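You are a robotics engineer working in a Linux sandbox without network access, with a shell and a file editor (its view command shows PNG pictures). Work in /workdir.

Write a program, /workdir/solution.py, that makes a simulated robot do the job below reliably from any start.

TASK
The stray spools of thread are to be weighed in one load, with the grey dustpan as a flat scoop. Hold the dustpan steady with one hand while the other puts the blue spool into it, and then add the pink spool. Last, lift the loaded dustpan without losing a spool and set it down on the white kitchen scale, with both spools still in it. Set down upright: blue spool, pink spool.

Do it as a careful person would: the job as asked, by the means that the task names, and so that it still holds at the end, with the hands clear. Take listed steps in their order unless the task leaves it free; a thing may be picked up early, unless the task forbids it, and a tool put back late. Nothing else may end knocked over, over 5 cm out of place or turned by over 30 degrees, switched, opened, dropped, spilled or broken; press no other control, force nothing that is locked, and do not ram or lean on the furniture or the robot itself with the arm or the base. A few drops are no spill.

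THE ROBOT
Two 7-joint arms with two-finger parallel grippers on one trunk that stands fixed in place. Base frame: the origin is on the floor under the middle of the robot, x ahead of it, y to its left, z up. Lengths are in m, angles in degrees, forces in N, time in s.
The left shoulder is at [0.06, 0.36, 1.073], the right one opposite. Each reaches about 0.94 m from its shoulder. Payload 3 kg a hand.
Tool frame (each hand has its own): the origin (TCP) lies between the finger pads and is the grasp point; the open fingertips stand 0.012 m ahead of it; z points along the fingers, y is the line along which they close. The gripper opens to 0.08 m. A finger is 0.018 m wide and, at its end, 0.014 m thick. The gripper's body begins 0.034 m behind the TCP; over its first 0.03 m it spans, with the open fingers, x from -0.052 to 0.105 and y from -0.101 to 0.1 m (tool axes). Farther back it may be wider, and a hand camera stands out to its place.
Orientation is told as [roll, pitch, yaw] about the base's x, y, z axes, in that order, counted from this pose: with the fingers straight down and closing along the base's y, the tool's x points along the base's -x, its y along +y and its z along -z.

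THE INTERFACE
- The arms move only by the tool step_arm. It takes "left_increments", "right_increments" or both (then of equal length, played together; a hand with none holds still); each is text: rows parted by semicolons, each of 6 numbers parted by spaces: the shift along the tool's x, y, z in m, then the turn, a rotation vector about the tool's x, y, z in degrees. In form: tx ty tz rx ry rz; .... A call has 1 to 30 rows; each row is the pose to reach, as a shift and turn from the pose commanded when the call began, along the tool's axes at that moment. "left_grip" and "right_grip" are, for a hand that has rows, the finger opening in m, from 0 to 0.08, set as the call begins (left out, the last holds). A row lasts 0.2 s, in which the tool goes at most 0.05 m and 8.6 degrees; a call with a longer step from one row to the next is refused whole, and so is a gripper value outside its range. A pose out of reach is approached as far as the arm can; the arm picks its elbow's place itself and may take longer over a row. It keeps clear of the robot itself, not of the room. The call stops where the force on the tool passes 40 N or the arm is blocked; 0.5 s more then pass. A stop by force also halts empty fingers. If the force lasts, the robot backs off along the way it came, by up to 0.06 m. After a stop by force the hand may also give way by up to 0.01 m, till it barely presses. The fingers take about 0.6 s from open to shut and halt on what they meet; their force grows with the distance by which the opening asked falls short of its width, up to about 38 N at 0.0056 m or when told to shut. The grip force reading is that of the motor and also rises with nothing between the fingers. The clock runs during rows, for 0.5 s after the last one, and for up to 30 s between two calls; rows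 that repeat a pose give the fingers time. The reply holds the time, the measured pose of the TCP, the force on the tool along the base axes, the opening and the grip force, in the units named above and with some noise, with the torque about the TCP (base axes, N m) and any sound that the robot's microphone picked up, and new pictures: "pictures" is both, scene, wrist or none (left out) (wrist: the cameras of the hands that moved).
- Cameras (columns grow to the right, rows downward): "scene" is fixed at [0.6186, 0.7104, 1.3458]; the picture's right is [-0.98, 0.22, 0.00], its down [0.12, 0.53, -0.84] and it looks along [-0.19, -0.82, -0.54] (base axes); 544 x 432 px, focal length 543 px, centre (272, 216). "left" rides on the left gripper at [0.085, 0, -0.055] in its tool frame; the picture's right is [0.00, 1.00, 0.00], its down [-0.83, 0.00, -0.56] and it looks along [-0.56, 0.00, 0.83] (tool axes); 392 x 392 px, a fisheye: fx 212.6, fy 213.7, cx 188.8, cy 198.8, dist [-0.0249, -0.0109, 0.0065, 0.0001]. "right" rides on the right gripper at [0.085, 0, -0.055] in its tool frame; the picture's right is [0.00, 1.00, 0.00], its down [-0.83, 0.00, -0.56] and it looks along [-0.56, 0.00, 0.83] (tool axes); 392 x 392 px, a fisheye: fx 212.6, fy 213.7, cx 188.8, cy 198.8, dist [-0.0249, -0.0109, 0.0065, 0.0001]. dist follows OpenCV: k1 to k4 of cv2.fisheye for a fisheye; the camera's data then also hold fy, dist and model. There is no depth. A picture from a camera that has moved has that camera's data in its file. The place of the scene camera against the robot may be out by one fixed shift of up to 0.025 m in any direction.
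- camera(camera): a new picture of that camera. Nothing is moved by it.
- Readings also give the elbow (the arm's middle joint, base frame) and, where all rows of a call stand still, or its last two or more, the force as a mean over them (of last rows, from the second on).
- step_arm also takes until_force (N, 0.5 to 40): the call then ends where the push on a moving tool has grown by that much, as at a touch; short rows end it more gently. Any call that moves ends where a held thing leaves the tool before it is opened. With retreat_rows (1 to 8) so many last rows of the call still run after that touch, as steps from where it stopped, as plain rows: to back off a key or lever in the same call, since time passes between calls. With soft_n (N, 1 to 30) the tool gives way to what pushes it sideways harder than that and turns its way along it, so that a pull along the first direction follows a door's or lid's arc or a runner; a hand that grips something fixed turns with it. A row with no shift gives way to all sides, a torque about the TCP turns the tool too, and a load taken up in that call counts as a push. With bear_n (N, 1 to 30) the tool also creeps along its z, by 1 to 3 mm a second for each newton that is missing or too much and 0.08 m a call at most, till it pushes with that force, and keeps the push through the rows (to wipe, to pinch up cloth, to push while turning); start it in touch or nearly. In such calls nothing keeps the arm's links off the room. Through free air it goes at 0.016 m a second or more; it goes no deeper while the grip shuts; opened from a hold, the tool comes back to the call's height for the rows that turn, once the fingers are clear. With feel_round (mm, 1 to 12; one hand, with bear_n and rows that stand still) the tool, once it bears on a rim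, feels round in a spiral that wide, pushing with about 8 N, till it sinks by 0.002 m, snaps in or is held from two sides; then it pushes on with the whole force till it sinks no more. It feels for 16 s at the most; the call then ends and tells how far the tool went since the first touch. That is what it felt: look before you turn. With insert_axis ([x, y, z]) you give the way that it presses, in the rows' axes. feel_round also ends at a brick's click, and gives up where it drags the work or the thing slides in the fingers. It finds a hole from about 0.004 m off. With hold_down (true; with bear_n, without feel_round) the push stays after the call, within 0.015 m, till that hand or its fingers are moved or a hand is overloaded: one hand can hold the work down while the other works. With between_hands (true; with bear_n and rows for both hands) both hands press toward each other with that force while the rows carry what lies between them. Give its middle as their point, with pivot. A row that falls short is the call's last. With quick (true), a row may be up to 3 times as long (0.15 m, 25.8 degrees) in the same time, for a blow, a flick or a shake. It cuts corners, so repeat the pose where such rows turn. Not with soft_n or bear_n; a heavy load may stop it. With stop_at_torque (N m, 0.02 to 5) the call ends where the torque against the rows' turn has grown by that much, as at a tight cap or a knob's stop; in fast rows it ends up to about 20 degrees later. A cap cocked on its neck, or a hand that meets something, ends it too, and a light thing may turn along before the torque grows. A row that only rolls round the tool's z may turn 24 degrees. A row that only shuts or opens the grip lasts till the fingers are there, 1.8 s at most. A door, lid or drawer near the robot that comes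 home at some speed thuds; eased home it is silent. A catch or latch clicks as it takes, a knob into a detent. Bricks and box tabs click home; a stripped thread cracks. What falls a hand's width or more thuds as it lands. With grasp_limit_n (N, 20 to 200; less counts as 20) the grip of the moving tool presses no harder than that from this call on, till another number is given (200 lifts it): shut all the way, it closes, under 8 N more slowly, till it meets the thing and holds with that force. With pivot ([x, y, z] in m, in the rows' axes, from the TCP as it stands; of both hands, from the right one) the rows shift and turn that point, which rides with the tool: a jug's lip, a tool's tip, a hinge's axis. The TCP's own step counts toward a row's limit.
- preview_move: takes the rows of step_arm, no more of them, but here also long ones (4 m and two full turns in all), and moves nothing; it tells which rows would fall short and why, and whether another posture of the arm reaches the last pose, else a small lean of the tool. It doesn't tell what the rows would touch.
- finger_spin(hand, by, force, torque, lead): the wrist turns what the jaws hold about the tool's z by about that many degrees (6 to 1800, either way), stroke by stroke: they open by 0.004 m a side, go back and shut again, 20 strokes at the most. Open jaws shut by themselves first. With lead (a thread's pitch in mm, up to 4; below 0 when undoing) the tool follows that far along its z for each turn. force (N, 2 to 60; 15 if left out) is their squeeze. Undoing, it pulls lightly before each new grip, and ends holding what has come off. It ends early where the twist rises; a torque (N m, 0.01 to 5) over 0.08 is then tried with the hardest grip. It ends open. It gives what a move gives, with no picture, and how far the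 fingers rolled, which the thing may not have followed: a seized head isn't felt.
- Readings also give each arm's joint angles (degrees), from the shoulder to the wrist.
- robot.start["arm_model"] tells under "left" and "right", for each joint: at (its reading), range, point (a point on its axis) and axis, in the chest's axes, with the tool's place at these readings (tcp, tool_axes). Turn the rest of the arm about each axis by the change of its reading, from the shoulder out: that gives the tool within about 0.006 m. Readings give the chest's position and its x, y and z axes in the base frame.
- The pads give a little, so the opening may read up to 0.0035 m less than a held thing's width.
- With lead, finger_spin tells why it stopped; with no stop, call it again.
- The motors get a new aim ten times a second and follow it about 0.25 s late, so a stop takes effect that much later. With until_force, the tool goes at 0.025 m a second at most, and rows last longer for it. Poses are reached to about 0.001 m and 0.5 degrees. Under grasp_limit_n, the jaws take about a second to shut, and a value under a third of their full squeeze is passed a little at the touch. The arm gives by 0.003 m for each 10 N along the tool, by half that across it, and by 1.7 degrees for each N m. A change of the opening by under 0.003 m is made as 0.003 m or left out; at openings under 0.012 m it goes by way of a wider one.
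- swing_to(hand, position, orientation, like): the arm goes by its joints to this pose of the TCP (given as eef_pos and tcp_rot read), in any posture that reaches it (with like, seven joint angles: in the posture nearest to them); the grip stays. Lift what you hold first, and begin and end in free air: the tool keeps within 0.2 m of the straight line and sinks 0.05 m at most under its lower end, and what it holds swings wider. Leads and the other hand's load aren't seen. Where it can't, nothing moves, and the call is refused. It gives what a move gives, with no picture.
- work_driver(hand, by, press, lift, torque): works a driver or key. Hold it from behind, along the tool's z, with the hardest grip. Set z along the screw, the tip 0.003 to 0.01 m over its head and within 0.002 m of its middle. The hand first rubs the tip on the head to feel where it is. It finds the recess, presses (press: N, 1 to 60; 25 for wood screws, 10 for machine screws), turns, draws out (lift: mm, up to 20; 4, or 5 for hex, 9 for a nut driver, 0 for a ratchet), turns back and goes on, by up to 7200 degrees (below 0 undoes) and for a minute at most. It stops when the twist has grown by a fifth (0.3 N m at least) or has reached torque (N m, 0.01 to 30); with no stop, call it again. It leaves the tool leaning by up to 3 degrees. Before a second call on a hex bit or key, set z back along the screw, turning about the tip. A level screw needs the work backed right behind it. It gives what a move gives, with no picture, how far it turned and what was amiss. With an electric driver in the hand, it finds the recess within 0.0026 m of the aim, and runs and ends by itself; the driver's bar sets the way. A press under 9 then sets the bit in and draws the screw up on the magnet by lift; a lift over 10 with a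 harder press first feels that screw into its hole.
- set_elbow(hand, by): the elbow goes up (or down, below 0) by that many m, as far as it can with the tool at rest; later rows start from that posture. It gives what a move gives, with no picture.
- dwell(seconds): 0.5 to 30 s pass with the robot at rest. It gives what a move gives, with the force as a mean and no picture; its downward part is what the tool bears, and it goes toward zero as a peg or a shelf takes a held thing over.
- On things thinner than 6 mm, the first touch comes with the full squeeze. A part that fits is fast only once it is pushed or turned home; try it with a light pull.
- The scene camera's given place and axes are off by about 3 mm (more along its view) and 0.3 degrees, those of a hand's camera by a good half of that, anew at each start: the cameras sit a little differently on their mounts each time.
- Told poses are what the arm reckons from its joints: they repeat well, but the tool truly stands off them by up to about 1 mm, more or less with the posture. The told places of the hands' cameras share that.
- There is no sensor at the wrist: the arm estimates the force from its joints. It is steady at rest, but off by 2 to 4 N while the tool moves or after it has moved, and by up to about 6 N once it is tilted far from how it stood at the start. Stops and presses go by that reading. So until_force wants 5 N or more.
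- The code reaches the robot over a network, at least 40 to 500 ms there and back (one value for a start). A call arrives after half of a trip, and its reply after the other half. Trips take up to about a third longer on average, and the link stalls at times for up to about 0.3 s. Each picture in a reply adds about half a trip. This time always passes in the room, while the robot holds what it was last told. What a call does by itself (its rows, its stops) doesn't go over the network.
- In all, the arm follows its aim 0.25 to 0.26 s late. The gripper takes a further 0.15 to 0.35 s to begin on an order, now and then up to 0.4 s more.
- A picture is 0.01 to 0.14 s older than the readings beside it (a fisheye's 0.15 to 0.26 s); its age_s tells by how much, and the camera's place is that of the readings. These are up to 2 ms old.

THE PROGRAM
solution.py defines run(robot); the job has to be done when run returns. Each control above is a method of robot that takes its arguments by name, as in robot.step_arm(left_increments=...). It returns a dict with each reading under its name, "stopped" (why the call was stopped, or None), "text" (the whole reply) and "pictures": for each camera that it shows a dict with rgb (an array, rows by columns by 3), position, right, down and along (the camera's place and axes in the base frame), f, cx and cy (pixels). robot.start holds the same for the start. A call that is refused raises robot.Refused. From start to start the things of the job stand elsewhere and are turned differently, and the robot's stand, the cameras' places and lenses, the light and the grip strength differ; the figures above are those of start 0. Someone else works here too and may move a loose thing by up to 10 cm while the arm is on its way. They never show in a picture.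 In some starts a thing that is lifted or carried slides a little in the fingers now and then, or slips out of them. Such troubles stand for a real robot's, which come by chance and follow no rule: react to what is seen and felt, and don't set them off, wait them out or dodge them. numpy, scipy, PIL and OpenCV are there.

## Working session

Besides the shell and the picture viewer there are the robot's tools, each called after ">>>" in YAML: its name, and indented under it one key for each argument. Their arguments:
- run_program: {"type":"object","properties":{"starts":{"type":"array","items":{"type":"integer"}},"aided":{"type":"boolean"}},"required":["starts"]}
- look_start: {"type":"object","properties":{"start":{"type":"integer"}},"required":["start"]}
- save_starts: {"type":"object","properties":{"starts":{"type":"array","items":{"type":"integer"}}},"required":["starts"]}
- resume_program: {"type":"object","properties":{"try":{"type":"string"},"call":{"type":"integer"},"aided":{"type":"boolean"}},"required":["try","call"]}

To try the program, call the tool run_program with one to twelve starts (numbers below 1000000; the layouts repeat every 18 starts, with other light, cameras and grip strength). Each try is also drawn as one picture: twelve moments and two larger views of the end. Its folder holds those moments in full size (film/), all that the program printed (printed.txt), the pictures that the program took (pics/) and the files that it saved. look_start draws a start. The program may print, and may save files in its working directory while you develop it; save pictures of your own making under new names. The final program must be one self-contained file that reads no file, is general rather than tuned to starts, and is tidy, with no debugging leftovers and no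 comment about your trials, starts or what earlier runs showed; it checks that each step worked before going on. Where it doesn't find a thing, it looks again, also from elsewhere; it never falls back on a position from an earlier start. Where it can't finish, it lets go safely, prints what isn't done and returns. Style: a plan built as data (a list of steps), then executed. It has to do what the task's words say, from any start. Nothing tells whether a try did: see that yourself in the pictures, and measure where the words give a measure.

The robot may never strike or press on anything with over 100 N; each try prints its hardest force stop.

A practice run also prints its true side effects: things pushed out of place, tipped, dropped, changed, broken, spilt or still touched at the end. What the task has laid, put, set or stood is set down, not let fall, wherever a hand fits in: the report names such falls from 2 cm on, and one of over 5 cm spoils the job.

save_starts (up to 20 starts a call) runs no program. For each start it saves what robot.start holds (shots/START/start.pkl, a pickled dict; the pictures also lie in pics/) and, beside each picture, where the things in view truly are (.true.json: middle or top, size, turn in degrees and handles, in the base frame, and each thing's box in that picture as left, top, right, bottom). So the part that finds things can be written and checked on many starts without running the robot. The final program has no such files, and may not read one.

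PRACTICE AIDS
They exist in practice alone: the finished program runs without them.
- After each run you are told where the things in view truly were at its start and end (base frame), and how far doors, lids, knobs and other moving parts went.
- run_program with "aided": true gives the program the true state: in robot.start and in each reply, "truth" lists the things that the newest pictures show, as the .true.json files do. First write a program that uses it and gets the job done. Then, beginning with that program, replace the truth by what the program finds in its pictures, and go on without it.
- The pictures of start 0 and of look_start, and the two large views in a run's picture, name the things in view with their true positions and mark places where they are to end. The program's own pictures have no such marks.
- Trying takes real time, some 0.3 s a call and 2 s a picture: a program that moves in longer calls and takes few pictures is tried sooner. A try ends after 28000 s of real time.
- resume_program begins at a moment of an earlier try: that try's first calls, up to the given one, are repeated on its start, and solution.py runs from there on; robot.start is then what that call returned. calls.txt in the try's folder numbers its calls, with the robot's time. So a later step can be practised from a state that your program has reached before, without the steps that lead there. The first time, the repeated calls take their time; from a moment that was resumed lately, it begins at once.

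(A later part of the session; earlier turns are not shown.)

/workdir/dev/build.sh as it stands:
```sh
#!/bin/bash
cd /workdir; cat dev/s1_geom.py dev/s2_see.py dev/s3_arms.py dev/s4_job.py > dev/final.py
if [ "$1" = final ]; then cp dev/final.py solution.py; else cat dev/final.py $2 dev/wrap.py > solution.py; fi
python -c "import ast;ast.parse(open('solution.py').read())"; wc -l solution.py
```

```bash
cd /workdir; sed -n 290,560p dev/s4_job.py; cat dev/wrap.py; cat dev/sum.py
```

```text
        fits = [fit(views, outline_score(PAN), guess, (0.001, 0.001, 0.005, 1.5, 2.5, 0.5), pivot=HANDLE_ROOT)
                for guess in combined(gripped, about(slides, HANDLE_ROOT))]
        seen = max(fits, key=lambda pose: outline_score(PAN)(views[0], pose, pose, 0.001))
        if outline_quality(views, PAN, seen)[0] < 0.5:
            return np.inf
        return (placed(gripped, PAN_CORNERS) - placed(seen, PAN_CORNERS))[:, 2].max()

    def carried_to(self, pose):
        """Note that the dustpan, with what stands in it, has been moved."""
        for colour in filter(self.in_pan, THREADS):
            self.spools[colour] = combined(pose, combined(inverse(self.pan), self.spools[colour]))
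        self.pan = pose

    def carry(self, hand, pose, speed):
        arrived = self.arms.move(hand, lift_pose(pose), speed)
        self.carried_to(combined(self.arms.pose(hand), inverse(LIFT_GRIP)))
        self.check_hold(hand)
        return arrived

    def fly_pan(self, hand, goal):
        """Lift the dustpan and carry it in short strides, over the goal or, if it slides, over a level place."""
        height = max(goal[2], self.pan[2]) - TABLE + PAN_CLEARANCE
        start, end = (pose_of(pose[0], pose[1], height, pose[5]) for pose in (self.pan, goal))
        corners = placed(blend(hand, start, end, 20), PAN_CORNERS)
        length = np.linalg.norm(np.diff(corners, axis=0), axis=-1).max(1).sum()
        way = blend(hand, start, end, int(np.ceil(length / CARRY_STRIDE)) + 1)
        for stride, pose in enumerate(way):
            free = self.carry(hand, pose, 0.06 if stride else 0.03)
            if free and self.sag(hand) < MOST_SAG:
                continue
            level = [k for k in range(len(way) if free else stride) if lies_well(way[k], self.scale)]
            nearest = min(level, key=lambda k: abs(k - stride), default=stride)
            if nearest != stride:
                for refuge in (self.pan, way[nearest]):
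                    self.carry(hand, raised(refuge, 0.012), 0.05)
            if not free:
                raise Trouble(f"the {hand} hand is hindered in carrying the dustpan")
            return nearest == len(way) - 1
        return True

    def move_pan(self, hand, goal_for):
        """Carry the dustpan to a goal; if it slides in the fingers, set it down and grip it anew."""
        if not self.holds(hand):
            self.straddle_handle(hand, lambda pan: lift_pose(pan, 0.013))
        for _ in range(6):
            self.grip_to_lift(hand)
            arrived = self.fly_pan(hand, goal_for())
            self.carried_to(resting(self.pan, self.scale))
            landed = self.arms.feel(hand, lift_pose(self.pan), above=0.03)
            self.check_hold(hand)
            self.pan_in_hand = None
            if not landed:
                raise Trouble("the dustpan came down on something")
            if arrived:
                self.release(hand, PAN_OPENING)
                self.arms.move(hand, combined(self.arms.pose(hand), [-0.013, 0, 0.001, 0, 0, 0]), 0.04)
                self.park(hand)
                return
            print("The dustpan slid in the fingers; gripping it anew.")
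        raise Trouble("the dustpan keeps sliding")

    def turn_goal(self, hand):
        """A place with room for the dustpan, near where it was found, at which it can be loaded."""
        strays = [spool[:3] for spool in self.spools.values() if outside_pan(within(self.pan, spool[:3])) > 0]
        edges, home = placed(self.scale, SCALE[0].points), self.pan_as_found

        def cost(goal):
            gaps = np.min([outside_pan(within(blend(hand, self.pan, goal, 15), spool))[:, 0] for spool in strays]
                          + [np.ones(15)], axis=0)
            return (distance(goal, home) + 5 * awkwardness(goal) + 10 * strain(hand, lift_pose(goal))
                    + 10 * lack(gaps.min(), 0.035) + 3 * lack(gaps[-1], 0.07)
                    + 10 * lack(outside_pan(within(goal, edges)).min(), 0.02))

        shifts = lattice(np.arange(0, 0.11, 0.025), np.arange(-0.1, 0.11, 0.04), np.arange(-90, -45, 8))
        return min((pose_of(home[0] + dx, home[1] + dy, 0.0, yaw) for dx, dy, yaw in shifts), key=cost)

    def turn_pan(self):
        hand = min((HOLDER, LOADER), key=lambda hand: strain(hand, lift_pose(self.pan)) + 0.02 * (hand == LOADER))
        self.park(OTHER[hand])
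        self.move_pan(hand, lambda: self.turn_goal(hand))
        self.survey()

    def scale_goal(self):
        """The dustpan well on the platform, off the button, with little overhang and within the arm's reach."""
        dx, dy, yaw = lattice(np.arange(-0.04, 0.041, 0.005), np.arange(-0.05, 0.051, 0.005), np.arange(-180, 180, 5)).T
        middles = np.c_[placed(self.scale, SCALE_PLATFORM) + np.c_[dx, dy, 0 * dx], 0 * dx, 0 * dx, yaw]
        goals = combined(middles, np.r_[np.negative(PAN_BALANCE), 0, 0, 0])
        overhang = (np.abs(within(self.scale, placed(goals, PAN_CORNERS))[..., :2]) - SCALE_HALF).max((1, 2))
        cost = (np.hypot(dx, dy) + 0.0001 * np.abs(wrap(yaw - self.pan[5])) + 2 * lack(0.095, overhang)
                + 5 * lack(off_button(goals, self.scale), 0.024) + 10 * strain(HOLDER, lift_pose(goals)))
        return goals[cost.argmin()]

    def weigh(self):
        x, y, _ = placed(self.scale, SCALE_PLATFORM)[0]
        lookout = eased(LOADER, pose_of(x - 0.09, y, 0.26))
        uncovered = outside_pan(within(self.pan, self.scale[:3])) > 0.1
        if self.see_scale(self.look_from(LOADER, lookout)) is None and uncovered:
            self.scale = None
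            raise Trouble("the scale isn't where it was")
        self.park(LOADER)
        self.move_pan(HOLDER, self.scale_goal)
        self.set_down.add("dustpan")
        self.check_pan(lookout)
        self.see_scale([self.arms.look(LOADER)])

    # The spools

    def obstacles(self, colour):
        """Points on everything known that the hand must not touch while it handles this spool."""
        others = [placed(pose, SPOOL[0].points[::4]) for other, pose in self.spools.items() if other != colour]
        return np.vstack([placed(self.pan, PAN_RIM), placed(self.scale, SCALE[0].points), *others])

    def easiest(self, hand, colour, poses, opening, cost):
        """Of some poses for a hand, the one with most ease and room, and what it costs."""
        room = clearance(poses, self.obstacles(colour), opening)
        cost = cost + 10 * strain(hand, poses) + 10 * lack(room, 0.012) + 40 * lack(room, 0.003)
        for pose in self.blocked:
            cost += 0.2 * np.all(np.abs(wrap(poses - pose)) < (0.015, 0.015, 0.015, 5, 5, 25), axis=1)
        return cost.min(), poses[cost.argmin()]

    def loading_move(self, hand, colour):
        """The easiest way, at one lean, to take a standing spool up and to stand it in the dustpan."""
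        spool, holder, moves = self.spools[colour], placed(self.arms.pose(OTHER[hand]), [0, 0, 0.12]), []
        rim = [(-0.125, -0.04, 0), (-0.125, 0.04, 0), (0, -0.12, 0), (0, 0.12, 0)]
        for lean in (0, 10, 20):
            puts = combined(self.pan, [(x, y, PAN_FLOOR + SPOOL_GRIP_HEIGHT, 0, -lean, 180) for x, y in SPOTS])
            apart = np.linalg.norm(placed(puts, [0, 0, 0.12])[:, 0] - holder, axis=1)
            costs = 2 * lack(apart, 0.215) + 0.001 * np.arange(len(puts))
            put_cost, put = self.easiest(hand, colour, puts, NARROW, costs)
            takes = lattice(*np.c_[raised(spool, SPOOL_GRIP_HEIGHT - SPOOL_HALF)[:3]], [0], [-lean], range(0, 360, 10))
            costs = 0.0001 * np.abs(twist(hand, takes) - twist(hand, put)) - 0.03 * self.bare_table(takes, rim)
            for opening, extra in ((WIDE, 0.0), (NARROW, 0.04)):
                take_cost, take = self.easiest(hand, colour, takes, opening, costs)
                moves.append(SpoolMove(put_cost + take_cost + extra + 0.002 * lean, take, opening, put))
        return min(moves, key=lambda move: move.cost)

    def standing_place(self, hand, colour):
        """The hand's pose for standing a spool on bare table, out of the dustpan's way, and what it costs."""
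        def gaps_to(points):
            return np.linalg.norm(points[:, None, :2] - STANDING_PLACES, axis=-1).min(0)

        puts = np.array([pose_of(*place, SPOOL_HALF, bearing(hand, place), STAND_LEAN) for place in STANDING_PLACES])
        around = np.vstack([ring(0.06, 0, 8), ring(0.11, 0.06, 8)])
        costs = (0.05 * gaps_to(self.spools[colour][None]) + lack(gaps_to(self.obstacles(colour)), 0.12)
                 + lack(gaps_to(np.linspace(self.pan, self.pan_as_found, 8)), 0.26)
                 + 0.3 * (1 - self.bare_table(puts, around)))
        return self.easiest(hand, colour, puts, NARROW, costs)

    def righting_move(self, hand, colour):
        """The easiest way to stand a lying spool on the table or, where there's no room to lean, to lay it there."""
        spool, (put_cost, put), moves = self.spools[colour], self.standing_place(hand, colour), []
        middle = raised(spool, LYING_GRIP_HEIGHT - SPOOL_RADIUS)[:3]
        shifts = lattice([0, -0.005, 0.005], [0, -0.003, 0.003], [0], [0], [0], [0])
        # At a lean the hand must come from the spool's top. A spool that is only laid gets its top outward.
        for turn, lean in [(180, TAKE_LEAN)] + [(turn, 0) for turn in range(0, 360, 30)]:
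            across, along = abs(np.cos(np.radians(turn))), abs(np.sin(np.radians(turn)))
            opening = 2 * (SPOOL_RADIUS * across + SPOOL_HALF * along) + 0.014
            takes = combined(np.r_[middle, 0, -lean, heading(top_of(spool)) + turn], shifts[:1] if lean else shifts)
            costs = 0.0 if lean else 0.07 + along * (0.01 + 0.1 * across) + np.linalg.norm(shifts, axis=1)
            take_cost, take = self.easiest(hand, colour, takes, opening, costs)
            laid = pose_of(put[0], put[1], LYING_GRIP_HEIGHT - 0.001, put[5] + turn)
            moves.append(SpoolMove(put_cost + take_cost, take, opening, put if lean else laid))
        return min(moves, key=lambda move: move.cost)

    def take_spool(self, hand, colour, move_for):
        """Grip a spool; tells where it is to be set down."""
        stood, expected, move = self.upright(colour), None, None

        def poses_for():
            nonlocal expected, move
            if self.upright(colour) != stood:
                raise Trouble(f"the {colour} spool isn't as it seemed from afar")
            expected, move = self.spools[colour], move_for(hand, colour)
            return spool_lookout(hand, move.take), raised(move.take, 0.052), expected

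        self.arms.grip(hand, WIDE)
        self.approach(hand, poses_for, lambda views: self.see_spool(views, colour))
        spool = self.spools[colour]
        skew = 0.0 if stood else heading(top_of(spool)) - heading(top_of(expected))
        if abs(move.opening - WIDE) > 0.003:
            self.arms.grip(hand, move.opening)
        if self.arms.feel(hand, move.take + np.r_[(spool - expected)[:2], 0, 0, 0, skew]):
            self.close_on(hand, colour)
            if not SPOOL_GRIP_GAP[0] < self.arms.opening(hand) < SPOOL_GRIP_GAP[1]:
                return move.put
            self.release(hand, move.opening)
        self.blocked.append(move.take)
        raise Trouble(f"something is in the way of gripping the {colour} spool")

    def put_spool(self, hand, colour, put):
        """Carry the held spool as low as there is room, set it down by feel and let go of it."""
        take, points = self.arms.pose(hand), self.obstacles(colour)
        way = np.linspace(take, unwound(hand, put), 40)
        lift = next((up for up in (0.03, 0.045) if clearance(raised(way, up), points, 0.02, 0.03).min() > 0.008), 0.065)
        for pose, speed in ((take, 0.06), (put, 0.1)):
            self.arms.reach(hand, raised(pose, lift), speed)
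            self.check_hold(hand)
        landed = self.arms.feel(hand, raised(put, -0.001), above=0.008)
        self.check_hold(hand)
        if not landed:
            self.blocked.append(put)
            raise Trouble(f"the {colour} spool came down on something")
        self.release(hand, self.arms.opening(hand) + 0.025)
        self.spools[colour] = combined(self.arms.pose(hand), combined(inverse(take), self.spools[colour]))
        self.arms.rise(hand)

    def stand_up(self, colour):
        for _ in range(3):
            hand = min(OTHER, key=lambda hand: self.righting_move(hand, colour).cost + 0.05 * (hand == HOLDER))
            self.park(OTHER[hand])
            put = self.take_spool(hand, colour, self.righting_move)
            self.put_spool(hand, colour, put)
            sideways = pose_of(put[0], put[1], 0.0, bearing(hand, put) + 2 * TWIST_MIDDLE[hand])
            if self.see_spool(self.look_from(hand, spool_lookout(hand, sideways)), colour) is None:
                raise Trouble(f"the {colour} spool isn't seen where it was set down")
            if self.upright(colour):
                self.park(hand)
                return

    def load(self, colour):
        put = self.take_spool(LOADER, colour, self.loading_move)
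        self.check_hold(HOLDER)
        self.put_spool(LOADER, colour, put)
        self.set_down.add(colour)
        self.check_pan(pan_lookout(self.pan))


# ---------------------------------------------------------------- the plan

Step = namedtuple("Step", "name act is_done args", defaults=[()])

PLAN = (
    Step("stand the blue spool up if it has fallen", Job.stand_up, Job.upright, ("blue",)),
    Step("stand the pink spool up if it has fallen", Job.stand_up, Job.upright, ("pink",)),
    Step("turn the dustpan's mouth toward the loading hand", Job.turn_pan, Job.ready_to_load),
    Step("hold the dustpan steady", Job.hold_pan, Job.steadied),
    Step("stand the blue spool in the dustpan", Job.load, Job.in_pan, ("blue",)),
    Step("stand the pink spool in the dustpan", Job.load, Job.in_pan, ("pink",)),
    Step("set the loaded dustpan on the scale", Job.weigh, Job.weighed),
)
ATTEMPTS = 12


def undone(job, steps):
    return [step for step in steps if not step.is_done(job, *step.args)]


def run(robot):
    job, to_do = Job(robot), PLAN
    for _ in range(ATTEMPTS):
        try:
            job.survey()
            for count, step in enumerate(PLAN, 1):
                to_do = undone(job, PLAN)
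                if step in to_do:
                    step.act(job, *step.args)
                for failed in undone(job, PLAN[:count]):
                    raise Trouble("still to be done: " + failed.name)
            print("Done: the dustpan is on the scale with both spools upright in it.")
            return
        except (Trouble, robot.Refused) as trouble:
            print(f"Trouble: {trouble}.")
            job.let_go()
    print("Not done: " + "; ".join(step.name for step in to_do) + ".")


# ---- dev only
import pickle, sys, traceback
_LOG=[]; _TR={}; _OUT=[]; _ST={}
def _note(tr):
    if not tr: return
    tr=tr['things'] if isinstance(tr,dict) else tr
    for t in tr:
        if t['name']=='dustpan' and 'centre' in t: _TR['pan']=t
        if t['name']=='kitchen scale': _TR['scale']=t
    sp=[t for t in tr if t['name']=='thread spool']
    if len(sp)==2: _TR['blue'],_TR['pink']=sp
    for t in sp if len(sp)==1 and 'blue' in _TR else []:
        _TR[min(('blue','pink'),key=lambda k:np.linalg.norm(np.subtract(_TR[k]['centre'],t['centre'])))]=t
def _stack(): return '/'.join(f.name for f in traceback.extract_stack()[:-2] if f.filename.endswith('solution.py') and f.name[0] not in '_<' and f.name not in('run','call','w'))
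class _Robot:
    def __init__(s,r): s.r=r; s.start=r.start; s.Refused=r.Refused; _note(r.start.get('truth')); _ST.update(r.start); s.n=0
    def __getattr__(s,name):
        def call(**kw):
            s.n+=1
            try: r=getattr(s.r,name)(**kw)
            except s.Refused as e: _OUT.append('%d REFUSED %s %s %s'%(s.n,name,_stack(),e)); raise
            if name=='camera':
                _note(r.get('truth')); c=kw['camera']
                _LOG.append(dict(tag=_stack(),n=s.n,cam=c,pic=r['pictures'][c],known=dict(_TR),st={k:v for k,v in _ST.items() if k not in('pictures','truth','arm_model')}))
                _OUT.append('%d LOOK#%d %s %s'%(s.n,len(_LOG)-1,c,_stack()))
            elif name!='preview_move':
                _ST.update(r); h=kw.get('hand') or ('left' if 'left_increments' in kw else 'right')
                ex=[l for l in r['text'].split('\n') if not l.startswith(('left','right','chest','time','stops so far')) and l.strip()]
                _OUT.append('%d t=%.1f %s %s %s %s op %.4f F %s q %s %s %s'%(s.n,r['time'],_stack(),h[0],r[h+'_eef_pos'],r[h+'_tcp_rot'],r[h+'_opening'],r[h+'_ft_force'],np.round(r[h+'_joint angles']).astype(int).tolist(),'STOP '+r['stopped'] if r['stopped'] else '',ex or ''))
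            return r
        return call
def _spy(name,key):
    f=getattr(Job,name)
    def w(self,*a,**kw):
        p=f(self,*a,**kw); k=key or a[1]; t=_TR.get(k); m=''
        if p is not None and t is not None:
            m='err %.1f %.1f'%tuple(1e3*(p[:2]-t['centre'][:2]))+(' yaw %.1f'%wrap(p[5]-t['yaw']-(90 if k=='scale' else 0)) if key else '')+' tilt %d'%t['tilt']
        q=''
        if p is not None: q=np.round(outline_quality(a[0],PAN if k=='pan' else SCALE,p),2) if key else '%.2f %s'%(max(spool_quality(v,THREADS[k],p) for v in a[0]),'' if stands(p) else 'LYING')
        _OUT.append('   SEE %s %s q %s %s'%(k,None if p is None else p.round(3).tolist(),q,m)); return p
    setattr(Job,name,w)
_spy('see_pan','pan'); _spy('see_scale','scale'); _spy('see_spool',None)
def _tell(name):
    f=getattr(Job,name)
    def w(self,*a):
        v=f(self,*a); _OUT.append('   %s %s %s'%(name.upper()+(' '+a[0] if name=='righting_move' else ''),np.round(np.hstack(v) if isinstance(v,tuple) else v,3 if isinstance(v,tuple) else 4).tolist(),(_TR['pan']['centre'],_TR['pan']['tilt']) if name=='sag' and 'pan' in _TR else '')); return v
    setattr(Job,name,w)
for _n in('sag','scale_goal','turn_goal','loading_move','righting_move'): _tell(_n)
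_print=print
def print(*a): _OUT.append('PRINT '+' '.join(map(str,a))); _print(*a)
_run=run
def run(robot):
    try: _run(_Robot(robot))
    finally: pickle.dump(_LOG,open('log.pkl','wb')); open('trace.txt','w').write('\n'.join(_OUT)+'\n')
import sys,glob,re
import numpy as np
for d in sorted(sum((glob.glob('runs/'+p+'*') for p in sys.argv[1:]),[])):
    try: L=open(d+'/trace.txt').read().split('\n')
    except Exception as e: print(d,'no trace'); continue
    sag=[float(l.split()[1]) for l in L if l.startswith('   SAG')]
    see={}
    for l in L:
        m=re.match(r'   SEE (\w+) (None|\[.*?\]) q\s*\[?\s*([\d.]+)?',l)
        if m:
            e=re.search(r'err (\S+) (\S+)',l)
            see.setdefault(m[1],[]).append((float(m[3]) if m[2]!='None' else -1, np.hypot(float(e[1]),float(e[2])) if e else 0))
    print(d.split('/')[1],'sag max %s'%(sorted(sag)[-3:]), ' '.join('%s q%.2f e%.0f n%d'%(k,min([q for q,_ in v if q>0] or [0]),max(e for _,e in v),sum(q<0 for q,_ in v)) for k,v in see.items()))
    for l in L:
        if 'STOP' in l or 'REFUSED' in l or ('PRINT' in l and 'Done:' not in l) or 'LYING' in l or re.search(r"\['",l): print('     ',re.sub(r' op \S+ F','',l)[:260])
```

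```bash
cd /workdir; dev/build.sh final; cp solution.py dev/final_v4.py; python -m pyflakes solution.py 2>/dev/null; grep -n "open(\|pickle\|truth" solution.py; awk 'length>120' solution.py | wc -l
```

```text
1213 solution.py
0
```

>>> run_program:
  starts: [62,63,64,65,66,67,68,69,70,71,72,73]
  aided: false

```text
start 62: the program ran to its end; ended at 320 s after 181 calls; force stops 0; side effects: none; picture: runs/026_start62/film.png
truly, at the start (base frame, m): dustpan middle [0.389, 0.117, 0.772], turned 97.0 degrees; thread spool middle [0.319, -0.109, 0.761], turned -158.0 degrees; dustpan top [0.385, 0.154, 0.745], turned 97.0 degrees; thread spool middle [0.312, -0.188, 0.761], turned 16.0 degrees; kitchen scale pan top [0.663, -0.27, 0.758], turned -90.0 degrees; kitchen scale tare button middle [0.563, -0.335, 0.759], slid to -0.0 (shut 0.0, open 0.002); kitchen scale middle [0.645, -0.27, 0.749], turned -90.0 degrees; flat poly bag middle [0.722, 0.031, 0.742], its own corners [[0.536, 0.154, 0.744], [0.545, -0.105, 0.747], [0.918, -0.093, 0.74], [0.909, 0.167, 0.741]], 100% lying open; lint roller middle [0.621, 0.423, 0.763], turned -69.0 degrees
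truly, at the end (base frame, m): dustpan middle [0.64, -0.24, 0.79], turned -5.0 degrees; thread spool middle [0.714, -0.206, 0.783], turned -119.0 degrees; dustpan top [0.678, -0.243, 0.763], turned -5.0 degrees; thread spool middle [0.701, -0.287, 0.783], turned 40.0 degrees; kitchen scale pan top [0.663, -0.27, 0.758], turned -90.0 degrees; kitchen scale tare button middle [0.563, -0.335, 0.759], slid to -0.0 (shut 0.0, open 0.002); kitchen scale middle [0.645, -0.27, 0.749], turned -90.0 degrees; lint roller middle [0.621, 0.423, 0.763], turned -69.0 degrees; lot card middle [0.835, -0.23, 0.741], turned -93.0 degrees; sticky roll middle [0.701, 0.453, 0.763], turned to -0.0 degrees (shut 0.0, open 360.0); flat poly bag middle [0.723, 0.031, 0.742], its own corners [[0.536, 0.153, 0.744], [0.546, -0.106, 0.747], [0.919, -0.092, 0.74], [0.909, 0.168, 0.74]], 100% lying open; ink pad middle [0.925, -0.385, 0.748], turned -90.0 degrees
truly, parts that move: kitchen scale tare button slides from 0 (shut) to 2 (open) mm: -0 at the start, -0 to -0 on the way, -0 at the end; sticky roll turns from 0 (shut) to 360 (open) degrees: -0 at the start, -0 to -0 on the way, -0 at the end
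The dustpan slid in the fingers; gripping it anew.
The dustpan slid in the fingers; gripping it anew.
Done: the dustpan is on the scale with both spools upright in it.

start 63: the program ran to its end; ended at 185 s after 112 calls; force stops 0; side effects: none; picture: runs/026_start63/film.png
truly, at the start (base frame, m): dustpan middle [0.38, 0.308, 0.772], turned -90.0 degrees; thread spool middle [0.409, -0.077, 0.761], turned 60.0 degrees; dustpan top [0.38, 0.27, 0.745], turned -90.0 degrees; thread spool middle [0.365, -0.215, 0.761], turned 156.0 degrees; kitchen scale pan top [0.663, -0.17, 0.758], turned -90.0 degrees; kitchen scale tare button middle [0.563, -0.235, 0.759], slid to -0.0 (shut 0.0, open 0.002); kitchen scale middle [0.645, -0.17, 0.749], turned -90.0 degrees; lint roller middle [0.622, 0.523, 0.763], turned -69.0 degrees; flat poly bag middle [0.723, 0.13, 0.742], its own corners [[0.536, 0.254, 0.744], [0.545, -0.005, 0.747], [0.918, 0.007, 0.74], [0.909, 0.267, 0.741]], 100% lying open; lot card middle [0.835, -0.13, 0.741], turned -93.0 degrees; sticky roll middle [0.702, 0.553, 0.763], turned to -0.0 degrees (shut 0.0, open 360.0)
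truly, at the end (base frame, m): dustpan middle [0.639, -0.169, 0.79], turned -5.0 degrees; thread spool middle [0.709, -0.134, 0.783], turned 166.0 degrees; dustpan top [0.677, -0.173, 0.763], turned -5.0 degrees; thread spool middle [0.701, -0.214, 0.783], turned -80.0 degrees; kitchen scale pan top [0.663, -0.17, 0.758], turned -90.0 degrees; kitchen scale tare button middle [0.563, -0.235, 0.759], slid to -0.0 (shut 0.0, open 0.002); kitchen scale middle [0.645, -0.17, 0.749], turned -90.0 degrees; lint roller middle [0.622, 0.523, 0.763], turned -69.0 degrees; lot card middle [0.835, -0.13, 0.741], turned -93.0 degrees; sticky roll middle [0.702, 0.553, 0.763], turned to -0.0 degrees (shut 0.0, open 360.0); flat poly bag middle [0.723, 0.13, 0.742], its own corners [[0.536, 0.254, 0.744], [0.545, -0.005, 0.747], [0.918, 0.007, 0.74], [0.909, 0.267, 0.741]], 100% lying open; ink pad middle [0.925, -0.285, 0.748], turned -90.0 degrees
truly, parts that move: kitchen scale tare button slides from 0 (shut) to 2 (open) mm: -0 at the start, -0 to -0 on the way, -0 at the end; sticky roll turns from 0 (shut) to 360 (open) degrees: -0 at the start, -0 to -0 on the way, -0 at the end
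Done: the dustpan is on the scale with both spools upright in it.

start 64: the program ran to its end; ended at 254 s after 160 calls; force stops 0; side effects: none; picture: runs/026_start64/film.png
truly, at the start (base frame, m): dustpan middle [0.351, 0.168, 0.772], turned 102.0 degrees; thread spool middle [0.429, -0.154, 0.761], turned -5.0 degrees; dustpan top [0.343, 0.205, 0.745], turned 102.0 degrees; thread spool middle [0.297, -0.199, 0.761], turned 130.0 degrees; kitchen scale pan top [0.663, -0.22, 0.758], turned -90.0 degrees; kitchen scale tare button middle [0.563, -0.285, 0.759], slid to -0.0 (shut 0.0, open 0.002); flat poly bag middle [0.722, 0.08, 0.742], its own corners [[0.536, 0.204, 0.744], [0.545, -0.055, 0.747], [0.918, -0.043, 0.74], [0.909, 0.217, 0.741]], 100% lying open; lint roller middle [0.622, 0.473, 0.763], turned -69.0 degrees; kitchen scale middle [0.645, -0.22, 0.749], turned -90.0 degrees; sticky roll middle [0.702, 0.503, 0.763], turned to -0.0 degrees (shut 0.0, open 360.0)
truly, at the end (base frame, m): dustpan middle [0.639, -0.217, 0.79], turned -5.0 degrees; thread spool middle [0.71, -0.185, 0.783], turned 61.0 degrees; dustpan top [0.677, -0.22, 0.763], turned -5.0 degrees; thread spool middle [0.707, -0.264, 0.783], turned 145.0 degrees; kitchen scale pan top [0.663, -0.22, 0.758], turned -90.0 degrees; kitchen scale tare button middle [0.563, -0.285, 0.759], slid to -0.0 (shut 0.0, open 0.002); kitchen scale middle [0.645, -0.22, 0.749], turned -90.0 degrees; lint roller middle [0.622, 0.473, 0.763], turned -69.0 degrees; lot card middle [0.835, -0.18, 0.741], turned -93.0 degrees; sticky roll middle [0.702, 0.503, 0.763], turned to -0.0 degrees (shut 0.0, open 360.0); flat poly bag middle [0.723, 0.081, 0.742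], its own corners [[0.536, 0.204, 0.743], [0.545, -0.055, 0.747], [0.918, -0.043, 0.74], [0.909, 0.217, 0.74]], 100% lying open; ink pad middle [0.925, -0.335, 0.748], turned -90.0 degrees
truly, parts that move: kitchen scale tare button slides from 0 (shut) to 2 (open) mm: -0 at the start, -0 to -0 on the way, -0 at the end; sticky roll turns from 0 (shut) to 360 (open) degrees: -0 at the start, -0 to -0 on the way, -0 at the end
Done: the dustpan is on the scale with both spools upright in it.

start 65: the program ran to its end; ended at 195 s after 117 calls; force stops 0; side effects: none; picture: runs/026_start65/film.png
truly, at the start (base frame, m): dustpan middle [0.385, 0.229, 0.772], turned -89.0 degrees; thread spool middle [0.496, -0.118, 0.761], turned -112.0 degrees; dustpan top [0.386, 0.191, 0.745], turned -89.0 degrees; thread spool middle [0.547, -0.011, 0.761], turned 90.0 degrees; kitchen scale pan top [0.713, -0.22, 0.758], turned -90.0 degrees; kitchen scale tare button middle [0.613, -0.285, 0.759], slid to -0.0 (shut 0.0, open 0.002); lint roller middle [0.672, 0.473, 0.763], turned -69.0 degrees; kitchen scale middle [0.695, -0.22, 0.749], turned -90.0 degrees; flat poly bag middle [0.772, 0.08, 0.742], its own corners [[0.586, 0.204, 0.744], [0.595, -0.055, 0.747], [0.968, -0.043, 0.74], [0.959, 0.217, 0.741]], 100% lying open; sticky roll middle [0.752, 0.503, 0.763], turned to -0.0 degrees (shut 0.0, open 360.0); lot card middle [0.885, -0.18, 0.741], turned -93.0 degrees
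truly, at the end (base frame, m): dustpan middle [0.687, -0.198, 0.79], turned -5.0 degrees; thread spool middle [0.758, -0.163, 0.783], turned 23.0 degrees; dustpan top [0.725, -0.201, 0.763], turned -5.0 degrees; thread spool middle [0.751, -0.243, 0.783], turned -157.0 degrees; kitchen scale pan top [0.713, -0.22, 0.758], turned -90.0 degrees; kitchen scale tare button middle [0.613, -0.285, 0.759], slid to -0.0 (shut 0.0, open 0.002); kitchen scale middle [0.695, -0.22, 0.749], turned -90.0 degrees; lint roller middle [0.672, 0.473, 0.763], turned -69.0 degrees; lot card middle [0.885, -0.18, 0.741], turned -93.0 degrees; flat poly bag middle [0.772, 0.08, 0.742], its own corners [[0.586, 0.204, 0.744], [0.595, -0.055, 0.747], [0.968, -0.043, 0.74], [0.959, 0.217, 0.741]], 100% lying open; sticky roll middle [0.752, 0.503, 0.763], turned to -0.0 degrees (shut 0.0, open 360.0); ink pad middle [0.975, -0.335, 0.748], turned -90.0 degrees
truly, parts that move: kitchen scale tare button slides from 0 (shut) to 2 (open) mm: -0 at the start, -0 to -0 on the way, -0 at the end; sticky roll turns from 0 (shut) to 360 (open) degrees: -0 at the start, -0 to -0 on the way, -0 at the end
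The dustpan slid in the fingers; gripping it anew.
Done: the dustpan is on the scale with both spools upright in it.

start 66: the program ran to its end; ended at 186 s after 116 calls; force stops 0; side effects: none; picture: runs/026_start66/film.png
truly, at the start (base frame, m): dustpan middle [0.358, 0.371, 0.772], turned -88.0 degrees; thread spool middle [0.325, -0.26, 0.761], turned 24.0 degrees; dustpan top [0.359, 0.333, 0.745], turned -88.0 degrees; thread spool middle [0.381, 0.099, 0.761], turned -3.0 degrees; kitchen scale pan top [0.663, -0.17, 0.758], turned -90.0 degrees; kitchen scale middle [0.645, -0.17, 0.749], turned -90.0 degrees; kitchen scale tare button middle [0.563, -0.235, 0.759], slid to -0.0 (shut 0.0, open 0.002); lot card middle [0.835, -0.13, 0.741], turned -93.0 degrees; lint roller middle [0.621, 0.523, 0.763], turned -69.0 degrees; flat poly bag middle [0.722, 0.131, 0.742], its own corners [[0.536, 0.254, 0.744], [0.545, -0.005, 0.747], [0.918, 0.007, 0.74], [0.909, 0.267, 0.741]], 100% lying open; lid middle [0.965, -0.06, 0.796], turned -90.0 degrees; button tub middle [0.965, -0.06, 0.769], turned -90.0 degrees; rubber stamp middle [0.965, -0.175, 0.779], turned -82.0 degrees; ink pad middle [0.925, -0.285, 0.748], turned -90.0 degrees
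truly, at the end (base frame, m): dustpan middle [0.639, -0.168, 0.79], turned -5.0 degrees; thread spool middle [0.709, -0.134, 0.783], turned -20.0 degrees; dustpan top [0.677, -0.171, 0.763], turned -5.0 degrees; thread spool middle [0.705, -0.214, 0.783], turned 93.0 degrees; kitchen scale pan top [0.663, -0.17, 0.758], turned -90.0 degrees; kitchen scale tare button middle [0.563, -0.235, 0.759], slid to -0.0 (shut 0.0, open 0.002); kitchen scale middle [0.645, -0.17, 0.749], turned -90.0 degrees; lint roller middle [0.621, 0.523, 0.763], turned -69.0 degrees; lot card middle [0.835, -0.13, 0.741], turned -93.0 degrees; sticky roll middle [0.701, 0.553, 0.763], turned to -0.0 degrees (shut 0.0, open 360.0); flat poly bag middle [0.722, 0.131, 0.742], its own corners [[0.536, 0.254, 0.744], [0.545, -0.005, 0.747], [0.918, 0.007, 0.74], [0.909, 0.267, 0.741]], 100% lying open; ink pad middle [0.925, -0.285, 0.748], turned -90.0 degrees
truly, parts that move: kitchen scale tare button slides from 0 (shut) to 2 (open) mm: -0 at the start, -0 to -0 on the way, -0 at the end; sticky roll turns from 0 (shut) to 360 (open) degrees: -0 at the start, -0 to -0 on the way, -0 at the end
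Done: the dustpan is on the scale with both spools upright in it.

start 67: the program ran to its end; ended at 162 s after 98 calls; force stops 0; side effects: none; picture: runs/026_start67/film.png
truly, at the start (base frame, m): dustpan middle [0.433, 0.094, 0.772], turned -90.0 degrees; thread spool middle [0.371, -0.296, 0.761], turned -77.0 degrees; dustpan top [0.433, 0.056, 0.745], turned -90.0 degrees; thread spool middle [0.429, -0.186, 0.761], turned -168.0 degrees; kitchen scale pan top [0.713, -0.27, 0.758], turned -90.0 degrees; kitchen scale tare button middle [0.613, -0.335, 0.759], slid to -0.0 (shut 0.0, open 0.002); flat poly bag middle [0.772, 0.03, 0.742], its own corners [[0.586, 0.154, 0.744], [0.595, -0.105, 0.747], [0.968, -0.093, 0.74], [0.959, 0.167, 0.741]], 100% lying open; kitchen scale middle [0.695, -0.27, 0.749], turned -90.0 degrees
truly, at the end (base frame, m): dustpan middle [0.7, -0.208, 0.79], turned -50.0 degrees; thread spool middle [0.774, -0.233, 0.783], turned -86.0 degrees; dustpan top [0.724, -0.237, 0.763], turned -50.0 degrees; thread spool middle [0.712, -0.284, 0.783], turned -108.0 degrees; kitchen scale pan top [0.713, -0.27, 0.758], turned -90.0 degrees; kitchen scale tare button middle [0.613, -0.335, 0.759], slid to -0.0 (shut 0.0, open 0.002); kitchen scale middle [0.695, -0.27, 0.749], turned -90.0 degrees; lot card middle [0.885, -0.23, 0.741], turned -93.0 degrees; lint roller middle [0.672, 0.423, 0.763], turned -69.0 degrees; flat poly bag middle [0.772, 0.03, 0.742], its own corners [[0.586, 0.154, 0.744], [0.595, -0.105, 0.747], [0.968, -0.093, 0.74], [0.959, 0.167, 0.74]], 100% lying open; sticky roll middle [0.752, 0.453, 0.763], turned to -0.0 degrees (shut 0.0, open 360.0); ink pad middle [0.975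, -0.385, 0.748], turned -90.0 degrees
truly, parts that move: kitchen scale tare button slides from 0 (shut) to 2 (open) mm: -0 at the start, -0 to -0 on the way, -0 at the end; sticky roll turns from 0 (shut) to 360 (open) degrees: -0 at the start, -0 to -0 on the way, -0 at the end
Done: the dustpan is on the scale with both spools upright in it.

start 68: the program ran to its end; ended at 201 s after 117 calls; force stops 0; side effects: none; picture: runs/026_start68/film.png
truly, at the start (base frame, m): dustpan middle [0.43, 0.258, 0.772], turned -90.0 degrees; thread spool middle [0.548, 0.011, 0.761], turned 77.0 degrees; dustpan top [0.43, 0.22, 0.745], turned -90.0 degrees; thread spool middle [0.393, -0.245, 0.761], turned -23.0 degrees; kitchen scale pan top [0.713, -0.22, 0.758], turned -90.0 degrees; kitchen scale tare button middle [0.613, -0.285, 0.759], slid to -0.0 (shut 0.0, open 0.002); kitchen scale middle [0.695, -0.22, 0.749], turned -90.0 degrees; lint roller middle [0.671, 0.473, 0.763], turned -69.0 degrees; flat poly bag middle [0.772, 0.081, 0.742], its own corners [[0.586, 0.204, 0.744], [0.595, -0.055, 0.747], [0.968, -0.043, 0.74], [0.959, 0.217, 0.741]], 100% lying open; sticky roll middle [0.751, 0.503, 0.763], turned to -0.0 degrees (shut 0.0, open 360.0)
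truly, at the end (base frame, m): dustpan middle [0.686, -0.199, 0.79], turned -5.0 degrees; thread spool middle [0.755, -0.164, 0.783], turned 161.0 degrees; dustpan top [0.724, -0.202, 0.763], turned -5.0 degrees; thread spool middle [0.748, -0.244, 0.783], turned 93.0 degrees; kitchen scale pan top [0.713, -0.22, 0.758], turned -90.0 degrees; kitchen scale tare button middle [0.613, -0.285, 0.759], slid to -0.0 (shut 0.0, open 0.002); kitchen scale middle [0.695, -0.22, 0.749], turned -90.0 degrees; lint roller middle [0.671, 0.473, 0.763], turned -69.0 degrees; lot card middle [0.885, -0.18, 0.741], turned -93.0 degrees; flat poly bag middle [0.772, 0.081, 0.742], its own corners [[0.586, 0.204, 0.744], [0.595, -0.055, 0.747], [0.968, -0.043, 0.74], [0.959, 0.217, 0.741]], 100% lying open; sticky roll middle [0.751, 0.503, 0.763], turned to -0.0 degrees (shut 0.0, open 360.0); ink pad middle [0.975, -0.335, 0.748], turned -90.0 degrees
truly, parts that move: kitchen scale tare button slides from 0 (shut) to 2 (open) mm: -0 at the start, -0 to -0 on the way, -0 at the end; sticky roll turns from 0 (shut) to 360 (open) degrees: -0 at the start, -0 to -0 on the way, -0 at the end
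Done: the dustpan is on the scale with both spools upright in it.

start 69: the program ran to its end; ended at 1247 s after 360 calls; force stops 0; side effects: thread blue tipped; thread pink tipped; thread blue on the floor; dustpan was let fall 4 cm into its place; picture: runs/026_start69/film.png
truly, at the start (base frame, m): dustpan middle [0.43, 0.308, 0.772], turned -90.0 degrees; thread spool middle [0.375, -0.056, 0.761], turned -38.0 degrees; dustpan top [0.43, 0.27, 0.745], turned -90.0 degrees; thread spool middle [0.524, -0.067, 0.761], turned -164.0 degrees; kitchen scale pan top [0.713, -0.17, 0.758], turned -90.0 degrees; kitchen scale tare button middle [0.613, -0.235, 0.759], slid to -0.0 (shut 0.0, open 0.002); kitchen scale middle [0.695, -0.17, 0.749], turned -90.0 degrees; lot card middle [0.885, -0.13, 0.741], turned -93.0 degrees; ink pad middle [0.975, -0.285, 0.748], turned -90.0 degrees; lint roller middle [0.672, 0.523, 0.763], turned -69.0 degrees; rubber stamp middle [1.015, -0.175, 0.779], turned -82.0 degrees; lid middle [1.015, -0.06, 0.796], turned -90.0 degrees
truly, at the end (base frame, m): dustpan middle [0.439, 0.291, 0.772], turned -87.0 degrees; dustpan top [0.441, 0.253, 0.745], turned -87.0 degrees; thread spool middle [0.399, 0.186, 0.758], turned 175.0 degrees; kitchen scale pan top [0.713, -0.17, 0.758], turned -90.0 degrees; lint roller middle [0.672, 0.523, 0.763], turned -69.0 degrees; kitchen scale tare button middle [0.613, -0.235, 0.759], slid to -0.0 (shut 0.0, open 0.002); sticky roll middle [0.752, 0.553, 0.763], turned to -0.0 degrees (shut 0.0, open 360.0)
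truly, parts that move: kitchen scale tare button slides from 0 (shut) to 2 (open) mm: -0 at the start, -0 to -0 on the way, -0 at the end; sticky roll turns from 0 (shut) to 360 (open) degrees: -0 at the start, -0 to -0 on the way, -0 at the end
Trouble: the left hand is empty but should hold the dustpan.
Trouble: the right hand didn't get to its place (stopped in row 5 (right hand): the held thing left the tool).
Trouble: the right hand didn't get to its place (stopped in row 7 (right hand): the held thing left the tool).
Trouble: not found: blue spool.
Trouble: not found: blue spool.
Trouble: not found: blue spool.
Trouble: not found: blue spool.
Trouble: not found: blue spool.
Trouble: not found: blue spool.
Trouble: not found: blue spool.
Trouble: not found: blue spool.
Trouble: not found: blue spool.
Not done: stand the blue spool up if it has fallen; stand the pink spool up if it has fallen; hold the dustpan steady; stand the blue spool in the dustpan; stand the pink spool in the dustpan; set the loaded dustpan on the scale.

start 70: the program ran to its end; ended at 179 s after 112 calls; force stops 0; side effects: none; picture: runs/026_start70/film.png
truly, at the start (base frame, m): dustpan middle [0.48, 0.258, 0.772], turned -90.0 degrees; thread spool middle [0.555, -0.244, 0.761], turned 132.0 degrees; dustpan top [0.48, 0.22, 0.745], turned -90.0 degrees; thread spool middle [0.401, -0.24, 0.761], turned 55.0 degrees; kitchen scale pan top [0.763, -0.22, 0.758], turned -90.0 degrees; kitchen scale tare button middle [0.663, -0.285, 0.759], slid to -0.0 (shut 0.0, open 0.002); flat poly bag middle [0.822, 0.08, 0.742], its own corners [[0.636, 0.204, 0.744], [0.645, -0.055, 0.747], [1.018, -0.043, 0.74], [1.009, 0.217, 0.741]], 100% lying open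; kitchen scale middle [0.745, -0.22, 0.749], turned -90.0 degrees; lint roller middle [0.722, 0.473, 0.763], turned -69.0 degrees; sticky roll middle [0.802, 0.503, 0.763], turned to -0.0 degrees (shut 0.0, open 360.0)
truly, at the end (base frame, m): dustpan middle [0.742, -0.153, 0.79], turned -50.0 degrees; thread spool middle [0.817, -0.177, 0.783], turned -149.0 degrees; dustpan top [0.766, -0.182, 0.763], turned -50.0 degrees; thread spool middle [0.755, -0.228, 0.783], turned 29.0 degrees; kitchen scale pan top [0.763, -0.22, 0.758], turned -90.0 degrees; kitchen scale tare button middle [0.663, -0.285, 0.759], slid to -0.0 (shut 0.0, open 0.002); kitchen scale middle [0.745, -0.22, 0.749], turned -90.0 degrees; lot card middle [0.935, -0.18, 0.741], turned -93.0 degrees; lint roller middle [0.722, 0.473, 0.763], turned -69.0 degrees; flat poly bag middle [0.822, 0.08, 0.742], its own corners [[0.636, 0.204, 0.744], [0.645, -0.055, 0.747], [1.018, -0.043, 0.74], [1.009, 0.217, 0.74]], 100% lying open; ink pad middle [1.025, -0.335, 0.748], turned -90.0 degrees
truly, parts that move: kitchen scale tare button slides from 0 (shut) to 2 (open) mm: -0 at the start, -0 to -0 on the way, -0 at the end; sticky roll turns from 0 (shut) to 360 (open) degrees: -0 at the start, -0 to -0 on the way, -0 at the end
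Done: the dustpan is on the scale with both spools upright in it.

start 71: the program ran to its end; ended at 159 s after 110 calls; force stops 0; side effects: none; picture: runs/026_start71/film.png
truly, at the start (base frame, m): dustpan middle [0.43, 0.308, 0.772], turned -90.0 degrees; thread spool middle [0.434, -0.003, 0.761], turned -144.0 degrees; dustpan top [0.43, 0.27, 0.745], turned -90.0 degrees; thread spool middle [0.473, -0.206, 0.761], turned -26.0 degrees; kitchen scale pan top [0.713, -0.17, 0.758], turned -90.0 degrees; kitchen scale tare button middle [0.613, -0.235, 0.759], slid to -0.0 (shut 0.0, open 0.002); kitchen scale middle [0.695, -0.17, 0.749], turned -90.0 degrees; lot card middle [0.885, -0.13, 0.741], turned -93.0 degrees; flat poly bag middle [0.773, 0.13, 0.742], its own corners [[0.586, 0.254, 0.744], [0.595, -0.005, 0.747], [0.968, 0.007, 0.74], [0.959, 0.267, 0.741]], 100% lying open; ink pad middle [0.975, -0.285, 0.748], turned -90.0 degrees; lint roller middle [0.672, 0.523, 0.763], turned -69.0 degrees; rubber stamp middle [1.015, -0.175, 0.779], turned -82.0 degrees
truly, at the end (base frame, m): dustpan middle [0.685, -0.167, 0.79], turned -5.0 degrees; thread spool middle [0.755, -0.131, 0.783], turned -49.0 degrees; dustpan top [0.722, -0.17, 0.763], turned -5.0 degrees; thread spool middle [0.748, -0.211, 0.783], turned 99.0 degrees; kitchen scale pan top [0.713, -0.17, 0.758], turned -90.0 degrees; kitchen scale tare button middle [0.613, -0.235, 0.759], slid to -0.0 (shut 0.0, open 0.002); kitchen scale middle [0.695, -0.17, 0.749], turned -90.0 degrees; lint roller middle [0.672, 0.523, 0.763], turned -69.0 degrees; lot card middle [0.885, -0.13, 0.741], turned -93.0 degrees; flat poly bag middle [0.773,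 0.13, 0.742], its own corners [[0.586, 0.254, 0.744], [0.595, -0.005, 0.747], [0.968, 0.007, 0.74], [0.959, 0.267, 0.741]], 100% lying open; sticky roll middle [0.752, 0.553, 0.763], turned to -0.0 degrees (shut 0.0, open 360.0); ink pad middle [0.975, -0.285, 0.748], turned -90.0 degrees
truly, parts that move: kitchen scale tare button slides from 0 (shut) to 2 (open) mm: -0 at the start, -0 to -0 on the way, -0 at the end; sticky roll turns from 0 (shut) to 360 (open) degrees: -0 at the start, -0 to -0 on the way, -0 at the end
Done: the dustpan is on the scale with both spools upright in it.

start 72: the program ran to its end; ended at 1066 s after 345 calls; force stops 0; side effects: thread blue is still touched; picture: runs/026_start72/film.png
truly, at the start (base frame, m): dustpan middle [0.461, 0.139, 0.772], turned -101.0 degrees; thread spool middle [0.522, -0.195, 0.761], turned -81.0 degrees; dustpan top [0.454, 0.102, 0.745], turned -101.0 degrees; thread spool middle [0.508, -0.309, 0.761], turned -24.0 degrees; kitchen scale pan top [0.763, -0.22, 0.758], turned -90.0 degrees; flat poly bag middle [0.822, 0.08, 0.742], its own corners [[0.636, 0.204, 0.744], [0.645, -0.055, 0.747], [1.018, -0.043, 0.74], [1.009, 0.217, 0.741]], 100% lying open; kitchen scale tare button middle [0.663, -0.285, 0.759], slid to -0.0 (shut 0.0, open 0.002); lint roller middle [0.722, 0.473, 0.763], turned -69.0 degrees; kitchen scale middle [0.745, -0.22, 0.749], turned -90.0 degrees
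truly, at the end (base frame, m): dustpan middle [0.454, 0.14, 0.772], turned -101.0 degrees; thread spool middle [0.386, -0.386, 1.011], turned -112.0 degrees; dustpan top [0.447, 0.103, 0.745], turned -101.0 degrees; thread spool middle [0.508, -0.309, 0.761], turned -24.0 degrees; kitchen scale pan top [0.763, -0.22, 0.758], turned -90.0 degrees; kitchen scale tare button middle [0.663, -0.285, 0.759], slid to -0.0 (shut 0.0, open 0.002); lint roller middle [0.722, 0.473, 0.763], turned -69.0 degrees
truly, parts that move: kitchen scale tare button slides from 0 (shut) to 2 (open) mm: -0 at the start, -0 to -0 on the way, -0 at the end; sticky roll turns from 0 (shut) to 360 (open) degrees: -0 at the start, -0 to -0 on the way, -0 at the end
Trouble: the right hand lost sight of what it was going for.
Trouble: the blue spool isn't seen in the dustpan.
Trouble: not found: blue spool.
Trouble: not found: blue spool.
Trouble: not found: blue spool.
Trouble: not found: blue spool.
Trouble: not found: blue spool.
Trouble: not found: blue spool.
Trouble: not found: blue spool.
Trouble: not found: blue spool.
Trouble: not found: blue spool.
Trouble: not found: blue spool.
Not done: stand the blue spool in the dustpan; stand the pink spool in the dustpan; set the loaded dustpan on the scale.

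start 73: the program ran to its end; ended at 317 s after 156 calls; force stops 0; side effects: none; picture: runs/026_start73/film.png
truly, at the start (base frame, m): dustpan middle [0.383, 0.324, 0.772], turned -89.0 degrees; thread spool middle [0.45, -0.178, 0.761], turned -48.0 degrees; dustpan top [0.384, 0.286, 0.745], turned -89.0 degrees; thread spool middle [0.34, -0.008, 0.761], turned -179.0 degrees; kitchen scale pan top [0.713, -0.17, 0.758], turned -90.0 degrees; kitchen scale tare button middle [0.613, -0.235, 0.759], slid to -0.0 (shut 0.0, open 0.002); kitchen scale middle [0.695, -0.17, 0.749], turned -90.0 degrees; lint roller middle [0.671, 0.523, 0.763], turned -69.0 degrees; flat poly bag middle [0.772, 0.131, 0.742], its own corners [[0.586, 0.254, 0.744], [0.595, -0.005, 0.747], [0.968, 0.007, 0.74], [0.959, 0.267, 0.741]], 100% lying open; lot card middle [0.885, -0.13, 0.741], turned -93.0 degrees; sticky roll middle [0.751, 0.553, 0.763], turned to -0.0 degrees (shut 0.0, open 360.0)
truly, at the end (base frame, m): dustpan middle [0.689, -0.166, 0.79], turned -5.0 degrees; thread spool middle [0.749, -0.135, 0.783], turned 76.0 degrees; dustpan top [0.727, -0.169, 0.763], turned -5.0 degrees; thread spool middle [0.751, -0.209, 0.783], turned -161.0 degrees; kitchen scale pan top [0.713, -0.17, 0.758], turned -90.0 degrees; kitchen scale tare button middle [0.613, -0.235, 0.759], slid to -0.0 (shut 0.0, open 0.002); kitchen scale middle [0.695, -0.17, 0.749], turned -90.0 degrees; lot card middle [0.885, -0.13, 0.741], turned -93.0 degrees; lint roller middle [0.671, 0.523, 0.763], turned -69.0 degrees; flat poly bag middle [0.772, 0.131, 0.742], its own corners [[0.586, 0.254, 0.744], [0.595, -0.005, 0.747], [0.968, 0.007, 0.74],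 [0.959, 0.267, 0.741]], 100% lying open; ink pad middle [0.975, -0.285, 0.748], turned -90.0 degrees; sticky roll middle [0.751, 0.553, 0.763], turned to -0.0 degrees (shut 0.0, open 360.0)
truly, parts that move: kitchen scale tare button slides from 0 (shut) to 2 (open) mm: -0 at the start, -0 to -0 on the way, -0 at the end; sticky roll turns from 0 (shut) to 360 (open) degrees: -0 at the start, -0 to -0 on the way, -0 at the end
Trouble: the blue spool isn't as it seemed from afar.
The dustpan slid in the fingers; gripping it anew.
The dustpan slid in the fingers; gripping it anew.
Done: the dustpan is on the scale with both spools upright in it.
```

```bash
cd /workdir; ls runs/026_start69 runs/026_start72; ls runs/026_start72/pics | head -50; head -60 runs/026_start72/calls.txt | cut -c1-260
```

```text
runs/026_start69:
calls.txt
film
film.png
pics
printed.txt
solution.py

runs/026_start72:
calls.txt
film
film.png
pics
printed.txt
solution.py
000_left.json
000_left.png
000_right.json
000_right.png
000_scene.json
000_scene.png
002_left.json
002_left.png
004_right.json
004_right.png
008_left.json
008_left.png
011_left.json
011_left.png
013_left.json
013_left.png
018_right.json
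018_right.png
022_right.json
022_right.png
025_right.json
025_right.png
027_right.json
027_right.png
031_right.json
031_right.png
033_right.json
033_right.png
036_right.json
036_right.png
038_right.json
038_right.png
050_left.json
050_left.png
052_right.json
052_right.png
056_left.json
056_left.png
059_left.json
059_left.png
061_left.json
061_left.png
066_right.json
066_right.png
070_right.json
070_right.png
072_right.json
072_right.png
075_right.json
075_right.png
1 2.2 s swing_to
2 2.5 s camera
3 4.5 s swing_to
4 4.8 s camera
5 8.5 s step_arm
6 11.7 s swing_to
7 12.0 s camera
8 15.2 s step_arm
9 15.5 s camera
10 17.4 s dwell
11 17.6 s camera
12 22.5 s step_arm
13 24.8 s step_arm
14 27.2 s swing_to
15 27.5 s camera
16 29.5 s step_arm
17 32.1 s swing_to
18 32.4 s camera
19 36.0 s step_arm
20 36.2 s camera
21 38.1 s dwell
22 38.4 s camera
23 41.4 s step_arm
24 42.9 s swing_to
25 43.2 s camera
26 45.3 s swing_to
27 45.5 s camera
28 49.5 s step_arm
29 49.9 s camera
30 51.8 s dwell
31 52.1 s camera
32 55.1 s step_arm
33 56.1 s step_arm
34 58.3 s swing_to
35 59.6 s step_arm
36 62.5 s step_arm
37 63.7 s step_arm
38 67.0 s swing_to
39 68.9 s swing_to
40 69.2 s camera
41 72.0 s swing_to
42 72.3 s camera
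43 75.7 s step_arm
44 78.9 s swing_to
45 79.2 s camera
46 82.5 s step_arm
47 82.8 s camera
48 84.7 s dwell
49 85.0 s camera
50 89.9 s step_arm
51 91.5 s step_arm
52 93.9 s swing_to
53 94.2 s camera
54 95.9 s step_arm
55 97.5 s swing_to
56 97.8 s camera
57 100.9 s step_arm
58 101.2 s camera
59 102.8 s dwell
60 103.1 s camera
```

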